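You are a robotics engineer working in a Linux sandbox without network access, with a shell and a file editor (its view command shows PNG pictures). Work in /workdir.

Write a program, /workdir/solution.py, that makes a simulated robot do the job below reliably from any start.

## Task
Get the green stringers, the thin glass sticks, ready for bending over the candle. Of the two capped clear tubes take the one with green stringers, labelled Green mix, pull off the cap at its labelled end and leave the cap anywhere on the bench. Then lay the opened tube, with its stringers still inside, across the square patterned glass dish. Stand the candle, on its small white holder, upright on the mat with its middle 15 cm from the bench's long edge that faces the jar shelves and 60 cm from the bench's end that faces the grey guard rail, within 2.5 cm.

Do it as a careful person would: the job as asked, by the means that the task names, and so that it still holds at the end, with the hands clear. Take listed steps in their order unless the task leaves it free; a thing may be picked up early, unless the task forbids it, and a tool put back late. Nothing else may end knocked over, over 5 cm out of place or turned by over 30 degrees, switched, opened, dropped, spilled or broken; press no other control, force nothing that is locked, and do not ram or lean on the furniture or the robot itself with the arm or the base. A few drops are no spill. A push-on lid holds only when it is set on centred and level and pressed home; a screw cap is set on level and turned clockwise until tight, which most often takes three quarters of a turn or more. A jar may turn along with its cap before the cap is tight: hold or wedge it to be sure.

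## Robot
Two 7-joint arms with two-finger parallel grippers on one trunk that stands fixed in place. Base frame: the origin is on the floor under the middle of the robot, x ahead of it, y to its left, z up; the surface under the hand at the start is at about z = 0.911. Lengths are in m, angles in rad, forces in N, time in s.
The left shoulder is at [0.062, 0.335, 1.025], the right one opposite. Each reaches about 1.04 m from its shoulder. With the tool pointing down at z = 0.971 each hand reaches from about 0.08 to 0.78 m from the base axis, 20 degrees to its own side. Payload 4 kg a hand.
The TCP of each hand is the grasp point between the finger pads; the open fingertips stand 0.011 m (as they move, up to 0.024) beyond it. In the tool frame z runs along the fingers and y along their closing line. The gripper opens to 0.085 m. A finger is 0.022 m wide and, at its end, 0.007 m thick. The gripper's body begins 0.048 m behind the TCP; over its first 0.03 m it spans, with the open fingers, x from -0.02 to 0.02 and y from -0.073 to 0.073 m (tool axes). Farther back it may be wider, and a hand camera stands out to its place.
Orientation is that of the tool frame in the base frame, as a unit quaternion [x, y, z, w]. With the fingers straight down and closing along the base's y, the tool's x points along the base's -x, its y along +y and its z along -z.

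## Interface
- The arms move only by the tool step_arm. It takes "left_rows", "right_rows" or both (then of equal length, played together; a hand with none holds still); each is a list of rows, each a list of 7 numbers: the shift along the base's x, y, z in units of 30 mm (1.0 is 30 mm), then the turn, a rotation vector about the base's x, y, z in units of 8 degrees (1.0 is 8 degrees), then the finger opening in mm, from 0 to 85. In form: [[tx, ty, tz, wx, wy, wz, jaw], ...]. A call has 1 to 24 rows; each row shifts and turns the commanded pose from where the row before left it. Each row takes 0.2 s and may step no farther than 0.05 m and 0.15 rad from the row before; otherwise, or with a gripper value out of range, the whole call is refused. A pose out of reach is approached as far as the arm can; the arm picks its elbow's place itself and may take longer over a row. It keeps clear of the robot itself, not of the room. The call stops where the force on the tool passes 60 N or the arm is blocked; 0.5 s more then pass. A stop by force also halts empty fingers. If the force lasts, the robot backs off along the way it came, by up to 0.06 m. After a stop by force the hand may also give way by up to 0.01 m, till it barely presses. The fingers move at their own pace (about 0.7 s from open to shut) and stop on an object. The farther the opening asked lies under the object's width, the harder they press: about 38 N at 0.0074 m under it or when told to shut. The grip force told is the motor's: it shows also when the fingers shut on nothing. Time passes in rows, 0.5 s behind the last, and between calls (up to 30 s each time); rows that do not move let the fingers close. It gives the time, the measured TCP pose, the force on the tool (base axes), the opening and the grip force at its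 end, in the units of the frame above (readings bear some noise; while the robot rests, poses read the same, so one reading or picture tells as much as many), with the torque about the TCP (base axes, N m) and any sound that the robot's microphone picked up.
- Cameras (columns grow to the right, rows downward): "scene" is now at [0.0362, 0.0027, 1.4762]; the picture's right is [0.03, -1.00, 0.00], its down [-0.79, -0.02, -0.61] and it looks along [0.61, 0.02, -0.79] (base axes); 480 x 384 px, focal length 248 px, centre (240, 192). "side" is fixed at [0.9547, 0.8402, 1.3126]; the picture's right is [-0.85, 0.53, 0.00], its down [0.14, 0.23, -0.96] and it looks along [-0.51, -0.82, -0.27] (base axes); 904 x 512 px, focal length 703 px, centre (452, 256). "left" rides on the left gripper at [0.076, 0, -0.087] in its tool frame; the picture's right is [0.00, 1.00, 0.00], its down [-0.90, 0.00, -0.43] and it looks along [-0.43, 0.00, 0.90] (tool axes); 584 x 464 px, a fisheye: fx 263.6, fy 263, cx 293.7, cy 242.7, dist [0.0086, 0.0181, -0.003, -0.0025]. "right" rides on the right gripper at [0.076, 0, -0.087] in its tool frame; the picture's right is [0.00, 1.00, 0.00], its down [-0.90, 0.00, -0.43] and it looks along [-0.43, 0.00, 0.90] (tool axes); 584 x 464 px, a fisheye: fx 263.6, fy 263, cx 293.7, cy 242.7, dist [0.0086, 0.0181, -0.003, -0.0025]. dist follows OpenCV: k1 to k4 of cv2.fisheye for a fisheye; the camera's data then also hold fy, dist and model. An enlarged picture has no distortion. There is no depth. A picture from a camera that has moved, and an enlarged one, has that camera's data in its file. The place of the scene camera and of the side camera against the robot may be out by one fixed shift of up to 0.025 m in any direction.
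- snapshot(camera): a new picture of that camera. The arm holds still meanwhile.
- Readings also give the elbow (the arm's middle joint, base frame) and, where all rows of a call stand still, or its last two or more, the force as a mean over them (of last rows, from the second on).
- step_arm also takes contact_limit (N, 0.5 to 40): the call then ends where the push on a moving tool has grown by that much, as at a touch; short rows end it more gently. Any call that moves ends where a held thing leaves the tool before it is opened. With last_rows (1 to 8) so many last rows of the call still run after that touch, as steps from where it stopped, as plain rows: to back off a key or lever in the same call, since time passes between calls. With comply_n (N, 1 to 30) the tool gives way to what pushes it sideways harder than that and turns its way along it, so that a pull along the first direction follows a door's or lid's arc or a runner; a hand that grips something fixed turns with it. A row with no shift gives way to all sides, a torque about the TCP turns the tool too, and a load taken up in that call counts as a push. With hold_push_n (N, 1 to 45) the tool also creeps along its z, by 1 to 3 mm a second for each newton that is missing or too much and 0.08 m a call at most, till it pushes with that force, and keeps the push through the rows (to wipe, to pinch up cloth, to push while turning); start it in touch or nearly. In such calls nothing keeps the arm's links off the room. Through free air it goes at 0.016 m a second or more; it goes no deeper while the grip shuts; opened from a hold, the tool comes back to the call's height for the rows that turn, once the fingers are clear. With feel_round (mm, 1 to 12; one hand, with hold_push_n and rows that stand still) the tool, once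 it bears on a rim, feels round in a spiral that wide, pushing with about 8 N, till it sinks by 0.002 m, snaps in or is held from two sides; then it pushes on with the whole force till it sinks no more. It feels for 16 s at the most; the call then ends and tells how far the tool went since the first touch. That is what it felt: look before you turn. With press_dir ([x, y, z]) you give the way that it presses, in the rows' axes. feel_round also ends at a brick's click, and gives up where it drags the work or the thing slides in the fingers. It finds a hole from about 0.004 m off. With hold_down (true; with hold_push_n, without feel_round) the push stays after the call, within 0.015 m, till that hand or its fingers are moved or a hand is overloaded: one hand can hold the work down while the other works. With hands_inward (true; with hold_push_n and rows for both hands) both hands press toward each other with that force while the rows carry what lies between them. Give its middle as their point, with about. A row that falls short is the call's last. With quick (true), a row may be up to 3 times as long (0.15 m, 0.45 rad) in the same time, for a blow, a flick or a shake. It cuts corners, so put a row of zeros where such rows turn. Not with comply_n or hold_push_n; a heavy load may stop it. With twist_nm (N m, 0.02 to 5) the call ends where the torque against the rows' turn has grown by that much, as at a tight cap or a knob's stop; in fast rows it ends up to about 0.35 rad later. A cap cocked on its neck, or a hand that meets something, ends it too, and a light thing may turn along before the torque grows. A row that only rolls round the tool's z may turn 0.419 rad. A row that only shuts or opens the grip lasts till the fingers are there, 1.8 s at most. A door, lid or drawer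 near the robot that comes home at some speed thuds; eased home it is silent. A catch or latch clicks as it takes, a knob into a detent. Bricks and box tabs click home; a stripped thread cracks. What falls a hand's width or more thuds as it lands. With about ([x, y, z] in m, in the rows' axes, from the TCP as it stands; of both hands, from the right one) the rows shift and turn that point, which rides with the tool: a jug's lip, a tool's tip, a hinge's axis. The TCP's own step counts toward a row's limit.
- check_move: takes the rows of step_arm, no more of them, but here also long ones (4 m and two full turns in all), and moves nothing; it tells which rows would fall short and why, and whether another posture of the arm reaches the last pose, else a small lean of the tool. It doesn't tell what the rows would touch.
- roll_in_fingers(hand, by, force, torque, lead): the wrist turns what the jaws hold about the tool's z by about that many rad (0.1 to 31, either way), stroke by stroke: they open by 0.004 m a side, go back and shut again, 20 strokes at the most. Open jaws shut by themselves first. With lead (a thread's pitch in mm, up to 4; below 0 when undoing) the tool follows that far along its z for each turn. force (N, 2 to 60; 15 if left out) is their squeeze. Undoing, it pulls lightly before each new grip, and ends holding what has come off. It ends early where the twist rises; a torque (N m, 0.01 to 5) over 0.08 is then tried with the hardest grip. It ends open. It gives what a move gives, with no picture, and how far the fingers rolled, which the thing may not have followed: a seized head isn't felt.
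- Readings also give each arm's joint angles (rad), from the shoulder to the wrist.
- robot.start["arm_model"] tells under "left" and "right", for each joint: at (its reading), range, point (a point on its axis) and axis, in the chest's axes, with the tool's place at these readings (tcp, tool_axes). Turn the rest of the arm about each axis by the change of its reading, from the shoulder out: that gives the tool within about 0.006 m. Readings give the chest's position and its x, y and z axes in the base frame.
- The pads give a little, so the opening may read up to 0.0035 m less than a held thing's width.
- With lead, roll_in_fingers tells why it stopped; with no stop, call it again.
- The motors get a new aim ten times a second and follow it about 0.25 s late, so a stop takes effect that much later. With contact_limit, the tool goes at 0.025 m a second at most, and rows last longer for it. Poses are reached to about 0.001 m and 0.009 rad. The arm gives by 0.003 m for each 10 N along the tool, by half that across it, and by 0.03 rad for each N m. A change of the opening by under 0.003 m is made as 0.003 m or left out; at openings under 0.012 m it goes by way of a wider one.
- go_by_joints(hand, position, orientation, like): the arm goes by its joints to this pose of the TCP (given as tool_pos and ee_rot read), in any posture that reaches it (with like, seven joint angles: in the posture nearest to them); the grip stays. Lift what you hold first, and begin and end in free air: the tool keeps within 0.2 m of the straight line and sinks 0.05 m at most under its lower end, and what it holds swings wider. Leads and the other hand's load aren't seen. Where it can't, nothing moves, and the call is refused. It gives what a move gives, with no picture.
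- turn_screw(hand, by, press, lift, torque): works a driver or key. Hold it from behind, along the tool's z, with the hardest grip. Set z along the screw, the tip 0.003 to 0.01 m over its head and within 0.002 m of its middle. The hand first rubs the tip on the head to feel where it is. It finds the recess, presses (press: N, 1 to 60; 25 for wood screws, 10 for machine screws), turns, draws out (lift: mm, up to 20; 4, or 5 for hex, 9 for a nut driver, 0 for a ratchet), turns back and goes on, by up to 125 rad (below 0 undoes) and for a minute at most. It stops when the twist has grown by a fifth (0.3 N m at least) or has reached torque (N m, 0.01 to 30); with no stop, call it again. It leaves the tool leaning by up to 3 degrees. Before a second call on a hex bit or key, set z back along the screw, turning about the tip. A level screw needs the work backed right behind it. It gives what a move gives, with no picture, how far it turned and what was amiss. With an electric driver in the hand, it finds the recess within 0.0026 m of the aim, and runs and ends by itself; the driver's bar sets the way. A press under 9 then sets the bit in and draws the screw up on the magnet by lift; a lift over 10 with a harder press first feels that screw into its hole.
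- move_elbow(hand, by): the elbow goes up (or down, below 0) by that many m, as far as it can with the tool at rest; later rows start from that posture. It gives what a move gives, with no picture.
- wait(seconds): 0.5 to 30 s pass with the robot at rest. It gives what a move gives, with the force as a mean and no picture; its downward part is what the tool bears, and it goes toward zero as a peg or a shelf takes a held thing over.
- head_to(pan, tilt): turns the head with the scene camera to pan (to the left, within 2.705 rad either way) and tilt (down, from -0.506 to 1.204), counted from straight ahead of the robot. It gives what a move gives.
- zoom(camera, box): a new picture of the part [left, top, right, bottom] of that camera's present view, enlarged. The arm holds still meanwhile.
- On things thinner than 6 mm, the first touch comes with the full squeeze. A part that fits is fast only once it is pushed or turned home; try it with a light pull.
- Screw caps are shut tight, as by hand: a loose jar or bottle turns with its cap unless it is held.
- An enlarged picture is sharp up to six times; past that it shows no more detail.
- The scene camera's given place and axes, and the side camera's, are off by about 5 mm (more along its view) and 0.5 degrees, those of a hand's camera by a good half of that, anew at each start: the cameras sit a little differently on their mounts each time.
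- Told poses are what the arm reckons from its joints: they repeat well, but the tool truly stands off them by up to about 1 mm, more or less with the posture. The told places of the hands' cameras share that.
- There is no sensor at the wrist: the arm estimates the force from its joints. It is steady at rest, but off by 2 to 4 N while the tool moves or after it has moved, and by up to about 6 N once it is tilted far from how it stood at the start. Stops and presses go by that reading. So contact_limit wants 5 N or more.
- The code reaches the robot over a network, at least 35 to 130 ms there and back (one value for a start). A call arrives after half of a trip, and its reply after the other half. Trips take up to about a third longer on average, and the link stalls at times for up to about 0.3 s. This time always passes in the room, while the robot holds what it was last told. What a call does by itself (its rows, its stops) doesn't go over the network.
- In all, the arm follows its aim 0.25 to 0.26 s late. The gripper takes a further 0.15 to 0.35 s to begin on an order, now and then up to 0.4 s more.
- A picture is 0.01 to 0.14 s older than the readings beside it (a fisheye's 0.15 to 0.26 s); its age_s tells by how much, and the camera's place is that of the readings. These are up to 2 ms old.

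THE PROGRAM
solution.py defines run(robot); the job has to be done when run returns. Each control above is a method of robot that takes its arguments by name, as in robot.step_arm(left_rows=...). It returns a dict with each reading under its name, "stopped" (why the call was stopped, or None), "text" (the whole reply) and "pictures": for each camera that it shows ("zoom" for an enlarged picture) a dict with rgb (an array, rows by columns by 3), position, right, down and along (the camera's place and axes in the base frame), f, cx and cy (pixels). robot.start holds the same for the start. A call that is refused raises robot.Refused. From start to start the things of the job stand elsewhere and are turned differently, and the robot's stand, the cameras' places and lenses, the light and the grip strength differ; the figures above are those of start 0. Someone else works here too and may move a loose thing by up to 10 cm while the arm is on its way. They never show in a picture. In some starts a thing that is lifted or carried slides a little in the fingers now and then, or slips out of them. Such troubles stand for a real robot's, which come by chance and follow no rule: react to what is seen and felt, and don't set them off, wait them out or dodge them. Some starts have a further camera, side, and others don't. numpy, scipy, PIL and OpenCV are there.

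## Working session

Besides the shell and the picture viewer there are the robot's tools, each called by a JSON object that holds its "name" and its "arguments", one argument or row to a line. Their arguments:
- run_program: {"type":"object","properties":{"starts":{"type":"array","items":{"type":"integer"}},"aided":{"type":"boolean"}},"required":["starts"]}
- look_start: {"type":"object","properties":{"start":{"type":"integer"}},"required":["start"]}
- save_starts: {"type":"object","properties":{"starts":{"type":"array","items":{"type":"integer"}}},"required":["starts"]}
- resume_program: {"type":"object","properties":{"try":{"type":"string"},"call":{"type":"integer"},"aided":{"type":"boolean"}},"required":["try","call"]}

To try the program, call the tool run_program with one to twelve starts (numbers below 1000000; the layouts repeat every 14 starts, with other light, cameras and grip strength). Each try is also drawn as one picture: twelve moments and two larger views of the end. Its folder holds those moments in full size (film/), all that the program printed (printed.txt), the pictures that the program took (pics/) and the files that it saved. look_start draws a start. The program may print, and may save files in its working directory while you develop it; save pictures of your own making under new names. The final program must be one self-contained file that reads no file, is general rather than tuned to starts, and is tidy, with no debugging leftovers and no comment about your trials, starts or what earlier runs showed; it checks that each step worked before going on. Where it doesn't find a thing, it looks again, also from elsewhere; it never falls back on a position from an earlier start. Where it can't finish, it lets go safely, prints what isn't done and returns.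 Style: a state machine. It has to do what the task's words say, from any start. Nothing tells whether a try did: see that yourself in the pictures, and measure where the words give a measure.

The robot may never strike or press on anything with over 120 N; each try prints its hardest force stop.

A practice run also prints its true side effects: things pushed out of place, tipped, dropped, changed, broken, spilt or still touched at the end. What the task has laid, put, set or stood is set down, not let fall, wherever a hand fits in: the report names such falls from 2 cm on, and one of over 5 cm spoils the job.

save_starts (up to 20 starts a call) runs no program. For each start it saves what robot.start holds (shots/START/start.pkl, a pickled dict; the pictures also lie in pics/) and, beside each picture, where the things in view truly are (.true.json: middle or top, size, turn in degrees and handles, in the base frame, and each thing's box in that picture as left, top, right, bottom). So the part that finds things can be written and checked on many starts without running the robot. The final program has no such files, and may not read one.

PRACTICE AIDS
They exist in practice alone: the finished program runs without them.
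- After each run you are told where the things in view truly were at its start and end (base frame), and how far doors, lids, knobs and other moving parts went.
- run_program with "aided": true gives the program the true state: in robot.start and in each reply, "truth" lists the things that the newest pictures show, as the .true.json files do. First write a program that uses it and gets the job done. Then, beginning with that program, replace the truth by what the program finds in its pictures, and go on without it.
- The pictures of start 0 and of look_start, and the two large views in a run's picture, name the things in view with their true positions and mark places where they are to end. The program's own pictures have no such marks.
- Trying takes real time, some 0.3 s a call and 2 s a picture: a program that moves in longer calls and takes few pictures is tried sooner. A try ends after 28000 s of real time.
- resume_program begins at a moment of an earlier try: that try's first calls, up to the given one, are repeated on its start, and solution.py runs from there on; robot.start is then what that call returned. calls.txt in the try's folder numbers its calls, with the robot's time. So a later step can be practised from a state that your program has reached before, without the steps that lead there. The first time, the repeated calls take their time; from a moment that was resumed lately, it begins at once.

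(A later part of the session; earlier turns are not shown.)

View /workdir/pics/m1.png

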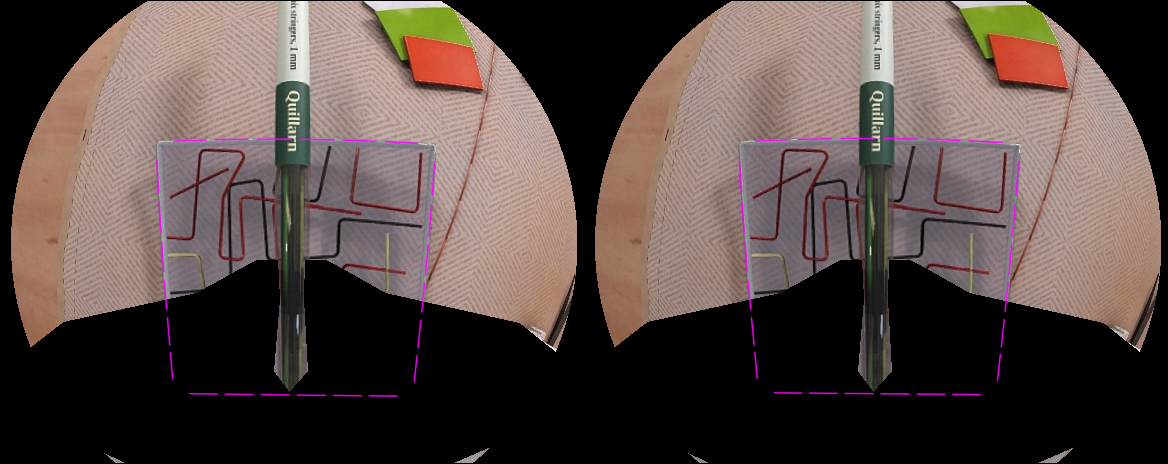

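```bash
cd /workdir && wc -l src/*.py && cat build.sh && cat src/10_head.py && cat src/20_vision.py
```

```text
   62 src/10_head.py
  316 src/20_vision.py
  207 src/30_motion.py
  427 src/40_job.py
 1012 total
#!/bin/sh
cd /workdir
cat src/10_head.py src/20_vision.py src/30_motion.py src/40_job.py > solution.py
[ -n "$1" ] && cat dev/harness.py >> solution.py
[ "$1" = faults ] && cat dev/faults.py dev/plan.py >> solution.py
python3 -m py_compile solution.py && wc -l solution.py
"""Opens the tube of green stringers, lays it across the glass dish and stands the candle at its place.

The robot stands between the bench and the jar shelves, so the bench's long edge that faces the
shelves is the near one, and the end that faces the guard rail is the right one. All places come
from the hand cameras. Lengths are in m and angles in rad, in the base frame unless noted.
"""
import cv2
import numpy as np
from numpy import radians
from scipy import ndimage
from scipy.optimize import least_squares
from scipy.sparse import coo_matrix
from scipy.sparse.csgraph import dijkstra
from scipy.spatial.transform import Rotation

X, Y, UP = np.eye(3)

# The robot.
SHOULDER = np.array([0.06, 0.33, 1.025])
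UPPER_ARM, FOREARM, WRIST = 0.421, 0.314, 0.31
FAST, SLOW, CREEP = 0.038, 0.018, 0.0025         # travel per row
TOUCHES = 6, 12                                  # N

# The bench and the things on it.
BENCH = 0.911
TUBE_RADIUS, TUBE_END = 0.0083, 0.227
BAND_AT, CAP_AT = 0.086, 0.222                   # label's green band and cap, from the tube's middle
DISH_HALF, DISH_RIM, DISH_CORNER = 0.091, 0.0135, 0.025
FLAME_AT = 0.104

# The job.
GOAL_FROM_EDGE, GOAL_FROM_END = 0.15, 0.60
HIGH = BENCH + 0.21                              # a hand at this height is well over the flame
CARRY = BENCH + 0.05                             # height of the carried tube
CAP_GRIP, CAP_LEAN = np.array([0.001, 0, 0.0185]), radians(60)
HOLDER_GRIP, HOLDER_LEAN, HOLDER_HELD_AT = np.array([0, 0, 0.012]), radians(64), 0.0185
HOLDER_APPROACH = [(0.2, 0.16, -0.06), (0.14, 0.11), (0.06, 0.03), (0.025, 0.005), (0, 0)]     # back, up, aside
MOST_SETBACKS, MOST_STEPS = 8, 45

# Where the hands look from: x, y, z, heading and lean in degrees. Each round ends where the hand then waits.
LOOKOUTS = {
    "left": ([(0.42, 0.27, 1.19, 0, -5), (0.50, 0.48, 1.18, -62, 42)],
             [(0.53, 0.30, 1.20, 0, 15), (0.38, 0.16, 1.22, -30, 25), (0.42, 0.50, 1.20, -55, 42)]),
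    "right": ([(0.40, -0.33, 1.18, 0, -5), (0.52, -0.30, 1.20, 0, 15), (0.58, -0.50, 1.18, 62, 42)],
              [(0.50, -0.20, 1.21, 60, 30), (0.38, -0.52, 1.20, 55, 42), (0.58, -0.50, 1.18, 62, 42)]),
}


def wrap(angle):
    return (angle + np.pi) % (2 * np.pi) - np.pi


def flat(heading):
    return np.stack([np.cos(heading), np.sin(heading), np.zeros_like(heading)], axis=-1)


def unit(vectors):
    return vectors / np.linalg.norm(vectors, axis=-1, keepdims=True)


def grid(*axes):
    return np.stack(np.meshgrid(*axes, indexing="ij"), axis=-1)


# ---------------------------------------------------------------- pictures

LIGHT = np.array([1, 1, 1]) / 3                  # features: weights on log red, green and blue
GREEN = np.array([-1, 1, 0])
BLUE = np.array([-1, 0, 1])
LEAFY = np.array([0, 1, -1])


class View:
    """A fisheye picture with its camera's pose. Colours are logarithms, so contrasts hold in any light."""

    def __init__(self, picture, position, axes):
        self.position, self.axes, self.dist = position, axes, picture["dist"]
        self.focal = np.array([picture["f"], picture["fy"]])
        self.centre = np.array([picture["cx"], picture["cy"]])
        self.colours = np.log(picture["rgb"].astype(np.float32) + 16)
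        rows, columns = np.indices(self.colours.shape[:2])
        self.colours[np.hypot(columns - self.centre[0], rows - self.centre[1]) > 0.485 * rows.shape[1]] = np.nan
        self.colours[[0, -1]] = self.colours[:, [0, -1]] = np.nan

    def project(self, points):
        local = (points - self.position) @ self.axes.T
        radius = np.hypot(local[..., 0], local[..., 1]) + 1e-9
        angle = np.arctan2(radius, local[..., 2])
        bent = np.where(angle < 1.4, angle * np.polyval([*self.dist[::-1], 1], angle ** 2), 9)
        return self.centre + self.focal * local[..., :2] * (bent / radius)[..., None]

    def hide(self, polygon):
        mask = np.zeros(self.colours.shape[:2], np.uint8)
        cv2.fillPoly(mask, [self.project(polygon).astype(np.int32)], 1)
        self.colours[mask > 0] = np.nan

    def sample(self, points):
        """The colours at which these points appear; NaN where they are not in view."""
        pixels = self.project(points).reshape(-1, 1, 2).astype(np.float32)
        parts = [cv2.remap(self.colours, pixels[first:first + 30000], None, cv2.INTER_LINEAR,
                           borderMode=cv2.BORDER_REPLICATE) for first in range(0, len(pixels), 30000)]
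        return np.concatenate(parts).reshape(points.shape)


def seen_mean(values, axis, least=1):
    """The mean of the values that are not NaN, or NaN where there are fewer than `least` of them."""
    count = np.isfinite(values).sum(axis)
    return np.where(count >= least, np.nansum(values, axis) / np.maximum(count, 1), np.nan)


def axis_of(place):
    """A place is (x, y, z, heading, pitch) of a thing's own x axis."""
    return flat(place[..., 3]) * np.cos(place[..., 4:5]) + UP * np.sin(place[..., 4:5])


def edge(start, end, outward, feature, pieces=1):
    """A straight edge in pieces; going outward, the feature is expected to drop by 1."""
    marks = np.linspace(start, end, pieces + 1)
    return [[(a + b) / 2, (b - a) / 2, outward, feature] for a, b in zip(marks, marks[1:])]


def mirrored(pieces):
    return pieces + [[*(np.array(piece[:3]) * [1, -1, 1]), piece[3]] for piece in pieces]


class Outline:
    """The edges of a thing in its own axes, in parts. A round thing always turns its z axis to the camera."""

    def __init__(self, *parts, is_round=False, may_hide=0):
        pieces = np.concatenate(parts).astype(float)
        self.geometry, self.features = pieces[:, :3], pieces[:, 3]
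        self.cuts = np.cumsum([len(part) for part in parts[:-1]], dtype=int)
        self.is_round, self.may_hide = is_round, may_hide

    def placed(self, places, view):
        """The middles, half lengths and outward directions of the pieces."""
        axis = axis_of(places)
        across = unit(np.cross(view.position - places[..., :3] if self.is_round else UP, axis))
        frame = np.stack([axis, across, np.cross(axis, across)], axis=-2)
        middle, half, outward = (self.geometry[:, k] @ frame for k in range(3))
        return middle + places[..., None, :3], half, outward

    def score(self, places, views, margin):
        """The share of the expected contrast that shows across the outline, with weight on its weakest part.

        It is -1 where too many parts are out of view.
        """
        shares = []
        for view in views:
            middle, _, outward = self.placed(places, view)
            drops = [view.sample(middle - step * outward) - view.sample(middle + step * outward)
                     for step in (0.75 * margin, 1.25 * margin)]
            shares.append(np.clip((np.mean(drops, axis=0) * self.features).sum(-1), -1, 1))
        parts = np.array([seen_mean(part, -1, 0.3 * part.shape[-1])
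                          for part in np.split(seen_mean(np.array(shares), 0), self.cuts, axis=-1)])
        score = (seen_mean(parts, 0, len(parts) - self.may_hide) + np.fmin.reduce(parts)) / 2
        return np.nan_to_num(score, nan=-1)

    def edges_near(self, place, view, reach):
        """For each piece the strongest edge within reach: its pixel, its normal there and a weight."""
        middle, half, outward = self.placed(place, view)
        offsets = np.linspace(-reach, reach, 33)
        points = middle[:, None] + offsets[:, None] * outward[:, None]
        strips = view.sample(points + np.linspace(-0.8, 0.8, 7)[:, None, None, None] * half[:, None])
        profiles = (strips.mean(0) * self.features[:, None]).sum(-1)
        slopes = np.nan_to_num(-ndimage.gaussian_filter1d(profiles, 1.5, order=1, mode="nearest"))
        slopes *= 1 - 0.5 * (offsets / reach) ** 2
        pieces, best = np.arange(len(middle)), slopes[:, 1:-1].argmax(1) + 1
        before, peak, after = (slopes[pieces, best + k] for k in (-1, 0, 1))
        shift = np.clip((after - before) / (2 * (2 * peak - before - after) + 1e-9), -1, 1)
        found = middle + (offsets[best] + shift * (offsets[1] - offsets[0]))[:, None] * outward
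        normals = unit(view.project(found + half) - view.project(found - half) + 1e-9)[:, ::-1] * [1, -1]
        weights = np.clip(peak * 12, 0, 1) * np.isfinite(profiles).all(1)
        return view.project(found), normals, weights

    def fit(self, guess, spread, views, reaches):
        """Moves the outline from a guess onto the edges in the views; `spread` is how far off the guess may be."""
        change = np.zeros(5)

        def misses(change, edges):
            place = guess + change * spread
            return np.concatenate([change] + [
                weights * ((view.project(self.placed(place, view)[0]) - pixels) * normals).sum(1)
                for view, (pixels, normals, weights) in zip(views, edges)])

        for reach in reaches:
            edges = [self.edges_near(guess + change * spread, view, reach) for view in views]
            change = least_squares(misses, change, args=(edges,), loss="cauchy", f_scale=max(1, 300 * reach)).x
        return guess + change * spread


FINGERS = Outline(mirrored(
    edge([0.011, 0.042, 0.0077], [0.011, 0.0484, 0.0077], UP, -LIGHT, 3)
    + edge([0.011, 0.0494, 0.0067], [0.011, 0.0494, 0.0007], Y, -LIGHT, 2)
    + edge([0.009, 0.0416, 0.0077], [-0.007, 0.0416, 0.0077], unit(UP - Y), -LIGHT, 3)
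    + edge([-0.011, 0.0432, 0.003], [-0.011, 0.0432, -0.02], -Y, -LIGHT, 3)
    + edge([0.007, 0.0561, -0.005], [0.007, 0.0561, -0.022], Y, -LIGHT, 4)))
BAND_SIDES = mirrored(edge([0.067, 0.0084, 0], [0.105, 0.0084, 0], Y, GREEN / 0.35, 4))
WHITE_SIDES = mirrored(edge([0.109, 0.009, 0], [0.188, 0.009, 0], Y, (GREEN + 0.25 * LIGHT) / 0.2, 6))
LABEL_RINGS = mirrored(edge([0.0642, 0.001, 0.0083], [0.0642, 0.006, 0.0063], -X, (GREEN + BLUE) / 0.4)
                       + edge([0.1069, 0.001, 0.0083], [0.1069, 0.006, 0.0063], -X, LIGHT / 0.5)
                       + edge([0.1903, 0.001, 0.0083], [0.1903, 0.006, 0.0063], X, LIGHT / 0.5))
STRINGERS = mirrored(edge([-0.1, 0.0058, 0], [0.06, 0.0058, 0], Y, GREEN / 0.15, 6))
BAND = Outline(BAND_SIDES, LABEL_RINGS, is_round=True)
LABEL = Outline(BAND_SIDES, WHITE_SIDES, LABEL_RINGS, is_round=True)
TUBE = Outline(BAND_SIDES, WHITE_SIDES, LABEL_RINGS, STRINGERS, is_round=True)
FLAME_SIDES = [edge([0.098, 0.0036 * side, 0], [0.106, 0.0036 * side, 0], side * Y, LIGHT / 0.3, 2)
               + edge([0.106, 0.0036 * side, 0], [0.1155, 0.0008 * side, 0], unit(side * Y + 0.3 * X), LIGHT / 0.3, 2)
               for side in (1, -1)]
FLAME_TIP = edge([0.116, -0.0005, 0], [0.116, 0.0005, 0], 1.5 * X, LIGHT / 0.25)
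WICK = edge([0.0935, -0.003, 0], [0.0935, 0.003, 0], -1.8 * X, LIGHT / 0.25, 2)
SHAFT = mirrored(edge([0.028, 0.0087, 0], [0.084, 0.0087, 0], 1.3 * Y, BLUE / 0.05, 6))
FLAME = Outline(*FLAME_SIDES, FLAME_TIP, is_round=True)
CANDLE = Outline(*FLAME_SIDES, FLAME_TIP, WICK, SHAFT, is_round=True)
BENCH_CORNER = Outline(edge([0, 0.02, 0], [0, 1.02, 0], -X, -GREEN / 0.15, 20),
                       edge([0.02, 0, 0], [0.52, 0, 0], -Y, -GREEN / 0.15, 20))


def dish_side(heading):
    """The rim of the dish sags between its corners."""
    outward, along = flat(heading), flat(heading + np.pi / 2)
    rim = [DISH_HALF * (outward + t * along) + (DISH_RIM + (DISH_CORNER - DISH_RIM) * t ** 2) * UP
           for t in np.linspace(-0.9, 0.9, 7)]
    return [edge(a, b, outward, BLUE / 0.15)[0] for a, b in zip(rim, rim[1:])]


DISH = Outline(*map(dish_side, radians([0, 90, 180, 270])), may_hide=1)


# ---------------------------------------------------------------- finding things

class Camera:
    """A hand's camera. Its seat on the gripper is corrected by where it sees the open fingers."""

    def __init__(self, picture, position, turn):
        self.seat = turn.inv().apply(picture["position"] - position)
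        self.axes = turn.inv().apply([picture["right"], picture["down"], picture["along"]])
        views = [View(picture, self.seat, self.axes)]
        shift = FINGERS.fit(np.zeros(5), [0.005, 0.005, 0.005, 0, 0], views, (0.008, 0.004, 0.002))
        if FINGERS.score(shift, views, 0.0015) > 0.6:
            self.seat = self.seat - shift[:3]

    def view(self, picture, position, turn, width):
        """The view from a tool pose, with the gripper itself blanked out."""
        view = View(picture, position + turn.apply(self.seat), turn.apply(self.axes))
        pad, tip = width / 2, 0.026 - 2 * width ** 2
        finger = np.array([[0.012, 0, -0.052], [0.012, max(pad - 0.012, 0), -0.05], [-0.012, pad - 0.001, -0.025],
                           [-0.012, pad - 0.001, tip], [0.012, pad - 0.001, tip], [0.012, pad + 0.01, tip],
                           [0.012, pad + 0.019, tip - 0.012], [0.016, pad + 0.03, tip - 0.035],
                           [0.02, 0.085, -0.04], [0.03, 0.085, -0.085], [0.045, 0, -0.09]])
        for side in (1, -1):
            view.hide(position + turn.apply(finger * [1, side, 1]))
        return view


def places_at(spots, headings, pitch=0.0):
    """Every spot with every heading."""
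    spots = spots.reshape(-1, 3)
    return np.column_stack([np.repeat(spots, len(headings), axis=0), np.tile(headings, len(spots)),
                            np.full(len(spots) * len(headings), pitch)])


def spots_around(middle, reach, step, height):
    """A grid of spots at a height."""
    return grid(*(np.arange(m - r, m + r, step) for m, r in zip(middle[:2], reach)), [height])[:, :, 0]


def standing_out(view, spots, feature, size, count):
    """The spots where a patch about `size` spots wide has most of a feature over all its surroundings."""
    values = view.sample(spots) @ feature
    seen = np.isfinite(values)
    values = ndimage.uniform_filter(np.where(seen, values, np.median(values[seen]) if seen.any() else 0), size)
    rise = ndimage.white_tophat(values, 4 * size)
    return spots.reshape(-1, 3)[np.argsort(-rise, axis=None)[:count]]


def peaks(points, scores, apart, count):
    """Indices of the best scores whose points lie some way apart."""
    scores = scores.copy()
    for _ in range(count):
        best = scores.argmax()
        if scores[best] < 0.2:
            return
        yield best
        scores[np.linalg.norm(points - points[best], axis=1) < apart] = -1


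def find_corner(views):
    """The bench's near right corner, with the heading of its right end."""
    spots = spots_around([0.3, -0.6], [0.2, 0.3], 0.012, BENCH)
    places = places_at(spots, radians(np.arange(-12, 13, 2)))
    guess = places[BENCH_CORNER.score(places, views, 0.012).argmax()]
    corner = BENCH_CORNER.fit(guess, [0.02, 0.02, 0, 0.05, 0], views, (0.02, 0.012, 0.008))
    return corner if BENCH_CORNER.score(corner, views, 0.005) > 0.5 else None


def find_dish(views, middle, reach):
    """The dish's middle and the heading of a side. Only the nearer views show its rim well enough to judge by."""
    places = places_at(spots_around(middle, reach, 0.014, BENCH), radians(np.arange(-45, 45, 9)))
    guess = places[DISH.score(places, views, 0.016).argmax()]
    distances = np.linalg.norm([view.position - guess[:3] for view in views], axis=1)
    views = [view for view, distance in zip(views, distances) if distance < 1.5 * distances.min()]
    dish = DISH.fit(guess, [0.02, 0.02, 0, 0.1, 0], views, (0.02, 0.012, 0.006))
    return dish if DISH.score(dish, views, 0.004) > 0.55 else None


def upright(foot):
    return np.array([*foot, 0, np.pi / 2])


def candles_in(view, middle, reach):
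    """Feet and scores of standing candles that would explain something bright and flame-like in this view."""
    flames = standing_out(view, spots_around(middle, reach, 0.002, BENCH + FLAME_AT), LIGHT, 2, 4000)
    places = places_at(flames - FLAME_AT * UP, [0.0], np.pi / 2)
    bright = view.sample(flames) @ LIGHT > np.nanpercentile(view.colours @ LIGHT, 90) + 0.12
    scores = CANDLE.score(places, [view], 0.003) * bright
    return [(places[k, :3], scores[k]) for k in peaks(flames, scores, 0.015, 6) if scores[k] > 0.55]


def find_candle(views, middle, reach):
    """The foot of the standing candle. Two views must agree on it, and views that fail to show it count against it."""
    sightings = [(view, *sighting) for view in views for sighting in candles_in(view, middle, reach)]
    best, candle = 0.45, None
    for _, foot, _ in sightings:
        agreeing = {view: score for view, other, score in sightings[::-1] if np.linalg.norm(other - foot) < 0.014}
        support = sum(agreeing.get(view, 0) - 0.45 for view in views
                      if CANDLE.score(upright(foot), [view], 0.003) > -1)
        if len(agreeing) > 1 and support > best:
            best = support
            candle = FLAME.fit(upright(foot), [0.01, 0.01, 0.001, 0, 0], list(agreeing), (0.007, 0.004, 0.003))[:3]
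    return candle


def fit_candle(guess, views):
    """The foot near a guess, if the views show the candle upright and as tall as it is on its holder."""
    candle = FLAME.fit(upright(guess), [0.008, 0.008, 0.001, 0, 0], views, (0.007, 0.004, 0.003))
    return candle[:3] if min(CANDLE.score(candle, [view], 0.003) for view in views) > 0.35 else None


def fit_tube(outline, guess, views, rise):
    """The tube's place near a guess, and how well its label shows there; `rise` is the doubt in its height."""
    tube = outline.fit(guess, [0.01, 0.01, rise, 0.05, 5 * rise], views, (0.008, 0.005, 0.003))
    return tube, min(LABEL.score(tube, [view], 0.003) for view in views)


def holds_green(tube, view):
    """Green stringers are as green as the label's band; the dark ones are much bluer."""
    axis = axis_of(tube)
    across = np.linspace(-0.004, 0.004, 5)[:, None, None] * unit(np.cross(view.position - tube[:3], axis))
    stringers, band = (seen_mean(view.sample(tube[:3] + along[:, None] * axis + across) @ LEAFY, None)
                       for along in (np.linspace(-0.12, 0.055, 36), np.linspace(0.07, 0.102, 9)))
    return stringers - band > -0.09


def find_tubes(views, middle, reach):
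    """The green tube and the other labelled tube, each from a near view that shows it well, or None."""
    found = {True: (-np.inf, None), False: (-np.inf, None)}
    for view in views:
        bands = standing_out(view, spots_around(middle, reach, 0.004, BENCH + 0.012), GREEN, 4, 300)
        bands = places_at(bands, radians(np.arange(-180, 180, 4)))
        places = np.column_stack([bands[:, :3] - BAND_AT * axis_of(bands), bands[:, 3:]])
        for k in peaks(bands[:, :3], TUBE.score(places, [view], 0.006), 0.02, 5):
            tube, score = fit_tube(TUBE, places[k], [view], 0.004)
            green, merit = bool(holds_green(tube, view)), score - 0.6 * np.linalg.norm(tube[:3] - view.position)
            if score > 0.6 and merit > found[green][0]:
                found[green] = (merit, tube)
    return found[True][1], found[False][1]


def find_bare_spot(views, wish, allowed):
    """An allowed spot near the wish where the bench looks plain."""
    spots = spots_around(wish, [0.16, 0.16], 0.004, BENCH)
    unrest = [ndimage.morphological_gradient(ndimage.uniform_filter(
        np.nan_to_num(view.sample(spots), nan=99), (3, 3, 1)), (15, 15, 1)).max(-1) for view in views]
    hidden = [ndimage.maximum_filter(np.isnan(view.sample(spots)[..., 0]), 17) for view in views]
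    unrest = np.nan_to_num(seen_mean(np.where(hidden, np.nan, unrest), 0), nan=0.5)
    cost = unrest + 2 * np.linalg.norm(spots - wish, axis=-1) + 9 * ~allowed(spots)
    return spots.reshape(-1, 3)[cost.argmin()]
```

```bash
cd /workdir && cat src/30_motion.py
```

```text
# ---------------------------------------------------------------- motion

class Setback(Exception):
    """A step did not work; the job lets go, looks at the bench and goes on from what it sees."""


def rotation(pose):
    """A pose is (x, y, z, heading, lean): the camera's side faces the heading, the fingers lean toward it."""
    return Rotation.from_euler("ZYX", [pose[3], -pose[4], np.pi])


def pose_at(point, in_tool, heading, lean):
    """The pose that brings a point of the tool frame to a point of the base frame."""
    pose = np.array([0.0, 0.0, 0.0, heading, lean])
    pose[:3] = point - rotation(pose).apply(in_tool)
    return pose


def shifted(pose, shift):
    return np.concatenate([pose[:3] + shift, pose[3:]])


def rows_between(poses, turns, jaw):
    return [[*((b[:3] - a[:3]) / 0.03), *((v * u.inv()).as_rotvec(degrees=True) / 8), jaw]
            for a, b, u, v in zip(poses, poses[1:], turns, turns[1:])]


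class Hand:
    """One arm with its gripper; it keeps track of the commanded pose."""

    def __init__(self, robot, side, both):
        self.robot, self.side, self.both, self.jaw = robot, side, both, 85.0
        self.sign = 1 if side == "left" else -1
        self.shoulder = SHOULDER * [1, self.sign, 1]
        both.append(self)
        self.read(robot.start)
        self.camera = Camera(robot.start["pictures"][side], self.position, self.turn)
        self.aim = np.array([0, 0, 0, self.azimuth(self.position) - self.sign * self.joints[6], 0])
        self.aim_at_tool()

    def read(self, reply):
        for hand in self.both:
            hand.position = np.array(reply[hand.side + "_tool_pos"])
            hand.turn = Rotation.from_quat(reply[hand.side + "_ee_rot"])
            hand.width = reply[hand.side + "_grip_width"]
            hand.joints = np.array(reply[hand.side + "_joint angles"])

    def aim_at_tool(self):
        x, y, z = self.turn.as_matrix().T
        heading = self.aim[3] + wrap(np.arctan2(y[0], -y[1]) - self.aim[3])
        self.aim = np.array([*self.position, heading, np.arctan2(x[2], -z[2])])
        self.aim_turn = self.turn

    def azimuth(self, point):
        return np.arctan2(point[..., 1] - self.shoulder[1], point[..., 0] - self.shoulder[0])

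    def unwound(self, heading, point):
        """The same heading, counted so that it lies within the wrist's range of roll at that point."""
        return self.azimuth(point) + wrap(heading - self.azimuth(point))

    def stretch(self, point, heading, lean):
        """Distance from the shoulder to the wrist with the tool at that point."""
        wrist = point - WRIST * (np.sin(lean) * flat(heading) - np.cos(lean) * UP)
        return np.linalg.norm(wrist - self.shoulder, axis=-1)

    def to_tool(self, point):
        return self.turn.inv().apply(point - self.position)

    def to_base(self, point):
        return self.position + self.turn.apply(point)

    def steps(self, waypoints, pace):
        """Poses one row apart, from the commanded pose through the waypoints; any sideways tilt fades on the way."""
        corners = np.array([self.aim, *waypoints])
        legs, tilt = np.diff(corners, axis=0), self.aim_turn * rotation(self.aim).inv()
        length = np.maximum(np.linalg.norm(legs[:, :3], axis=1), np.linalg.norm(legs[:, 3:], axis=1) * 0.3)
        along = np.concatenate([[0], np.cumsum(length + 1e-9)])
        shares = np.linspace(0, 1, int((along[-1] + 0.3 * tilt.magnitude()) / pace) + 2)
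        poses = np.column_stack([np.interp(shares * along[-1], along, column) for column in corners.T])
        return poses, [Rotation.from_rotvec((1 - share) * tilt.as_rotvec()) * rotation(pose)
                       for share, pose in zip(shares, poses)]

    def play(self, waypoints, pace, **options):
        """Sends the rows; returns why they were stopped, if they were."""
        poses, turns = self.steps(waypoints, pace)
        rows = np.array(rows_between(poses, turns, self.jaw)).tolist()
        for first in range(0, len(rows), 24):
            reply = self.robot.step_arm(**{self.side + "_rows": rows[first:first + 24]}, **options)
            self.read(reply)
            last = min(first + 24, len(rows))
            self.aim, self.aim_turn = poses[last], turns[last]
            if reply["stopped"] or "out of reach" in reply["text"]:
                self.aim_at_tool()
                return reply["stopped"] or "the pose is out of reach"
        return ""

    def move(self, *waypoints, pace=FAST):
        """Goes through free air and makes sure that the last pose is reached."""
        stopped = self.play(waypoints, pace)
        if stopped:
            raise Setback(f"the {self.side} arm was stopped: {stopped}")
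        if np.linalg.norm(self.position - self.aim[:3]) > 0.008 or (self.turn * self.aim_turn.inv()).magnitude() > 0.08:
            raise Setback(f"the {self.side} arm fell short of its pose")

    def swing(self, pose):
        """Goes by the joints to a pose high over the bench, ending with the elbow up and the arm untwisted."""
        wrist = pose[:3] - WRIST * rotation(pose).apply(UP)
        azimuth, arm = self.azimuth(wrist), wrist - self.shoulder
        bend = np.arccos(np.clip((arm @ arm - UPPER_ARM ** 2 - FOREARM ** 2) / (2 * UPPER_ARM * FOREARM), -1, 1))
        pitch = (np.arctan2(np.hypot(*arm[:2]), arm[2])
                 - np.arctan2(FOREARM * np.sin(bend), UPPER_ARM + FOREARM * np.cos(bend)))
        posture = [-self.sign * azimuth, pitch, 0, bend, 0, np.pi - pitch - bend - pose[4],
                   self.sign * (azimuth - pose[3])]
        try:
            self.read(self.robot.go_by_joints(hand=self.side, position=pose[:3].tolist(), like=list(map(float, posture)),
                                              orientation=rotation(pose).as_quat().tolist()))
            self.aim[3] = self.azimuth(self.position) - self.sign * self.joints[6]
            self.aim_at_tool()
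        except self.robot.Refused:
            pass
        self.move(pose)

    def feel(self, pose, beyond=0.0):
        """Creeps down to a pose, or a little beyond it, and tells whether something was touched.

        The force is only an estimate, so a touch well over the pose is tried again more firmly.
        """
        for force in TOUCHES:
            touched = "force" in self.play([shifted(pose, -beyond * UP)], CREEP, contact_limit=force)
            if not touched or self.position[2] < pose[2] + 0.004:
                break
        return touched

    def grip(self, jaw):
        self.jaw = float(jaw)
        self.read(self.robot.step_arm(**{self.side + "_rows": [[0, 0, 0, 0, 0, 0, self.jaw]]}))
        return self.width

    def holds(self):
        return self.jaw == 0 and self.width > 0.008

    def reaches(self, *waypoints):
        poses = np.array([self.aim, *waypoints])
        rows = rows_between(poses, [rotation(pose) for pose in poses], self.jaw)
        reply = self.robot.check_move(**{self.side + "_rows": np.array(rows).tolist()})
        return "every row is in reach" in reply["text"]

    def look(self):
        self.read(self.robot.wait(seconds=0.5))
        picture = self.robot.snapshot(camera=self.side)["pictures"][self.side]
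        return self.camera.view(picture, self.position, self.turn, self.width)

    def back_off(self):
        """Draws the empty fingers straight back, then rises over everything on the bench."""
        back = shifted(self.aim, -0.07 * self.aim_turn.apply(UP))
        if self.aim[2] < HIGH - 0.02:
            self.play([back, shifted(back, max(HIGH - back[2], 0) * UP)], SLOW)


def distance_to_line(point, middles, axes, back, ahead):
    """How far, seen from above, a point is from lines that run from `back` to `ahead` along their axes."""
    off = (point - middles) * [1, 1, 0]
    along = np.clip((off * axes).sum(-1), back, ahead)
    return np.linalg.norm(off - along[..., None] * axes, axis=-1)


class Routes:
    """The cheapest ways for the level tube from a start, over a grid of states (x, y, heading).

    `room` gives for states how far they are from the nearest hazard; ways with little room cost more.
    """

    STEP = np.array([0.02, 0.02, radians(10)])
    STATES = grid(np.arange(0.2, 0.75, STEP[0]), np.arange(-0.5, 0.62, STEP[1]), np.arange(-3.84, 2.8, STEP[2]))

    def __init__(self, start, room):
        self.start, self.room = start, room
        spare = room(self.STATES)
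        self.price = 1 + 8 * np.clip(1 - spare / 0.06, 0, None) ** 2 + 300 * (spare < 0)
        index = np.arange(spare.size).reshape(spare.shape)
        links = []
        for step in grid(*[[-1, 0, 1]] * 3).reshape(-1, 3)[:13]:
            here, there = (tuple(slice(max(k, 0), n + min(k, 0)) for k, n in zip(way, spare.shape))
                           for way in (step, -step))
            length = np.linalg.norm(step * self.STEP * [1, 1, 0.15])
            links.append([length * (self.price[here] + self.price[there]) / 2, index[here], index[there]])
        costs, here, there = (np.concatenate([link[k].ravel() for link in links]) for k in range(3))
        self.costs, self.before = dijkstra(coo_matrix((costs, (here, there)), (spare.size,) * 2), directed=False,
                                           indices=self.nearest(start), return_predecessors=True)

    def nearest(self, state):
        cell = np.round((state - self.STATES[0, 0, 0]) / self.STEP).astype(int)
        return np.ravel_multi_index(cell, self.STATES.shape[:3], mode="clip")

    def to(self, end):
        """A smooth way from the start to the end."""
        cells = [self.nearest(end)]
        while self.before[cells[-1]] >= 0:
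            cells.append(self.before[cells[-1]])
        way = np.array([self.start, *self.STATES.reshape(-1, 3)[cells[-2:0:-1]], end])
        for _ in range(4):
            way[1:-1] = (way[:-2] + way[1:-1] + way[2:]) / 3
        if self.room(way).min() < min(self.room(self.start), 0) - 0.015:
            raise Setback("the tube has no safe way")
        return way[1:]
```

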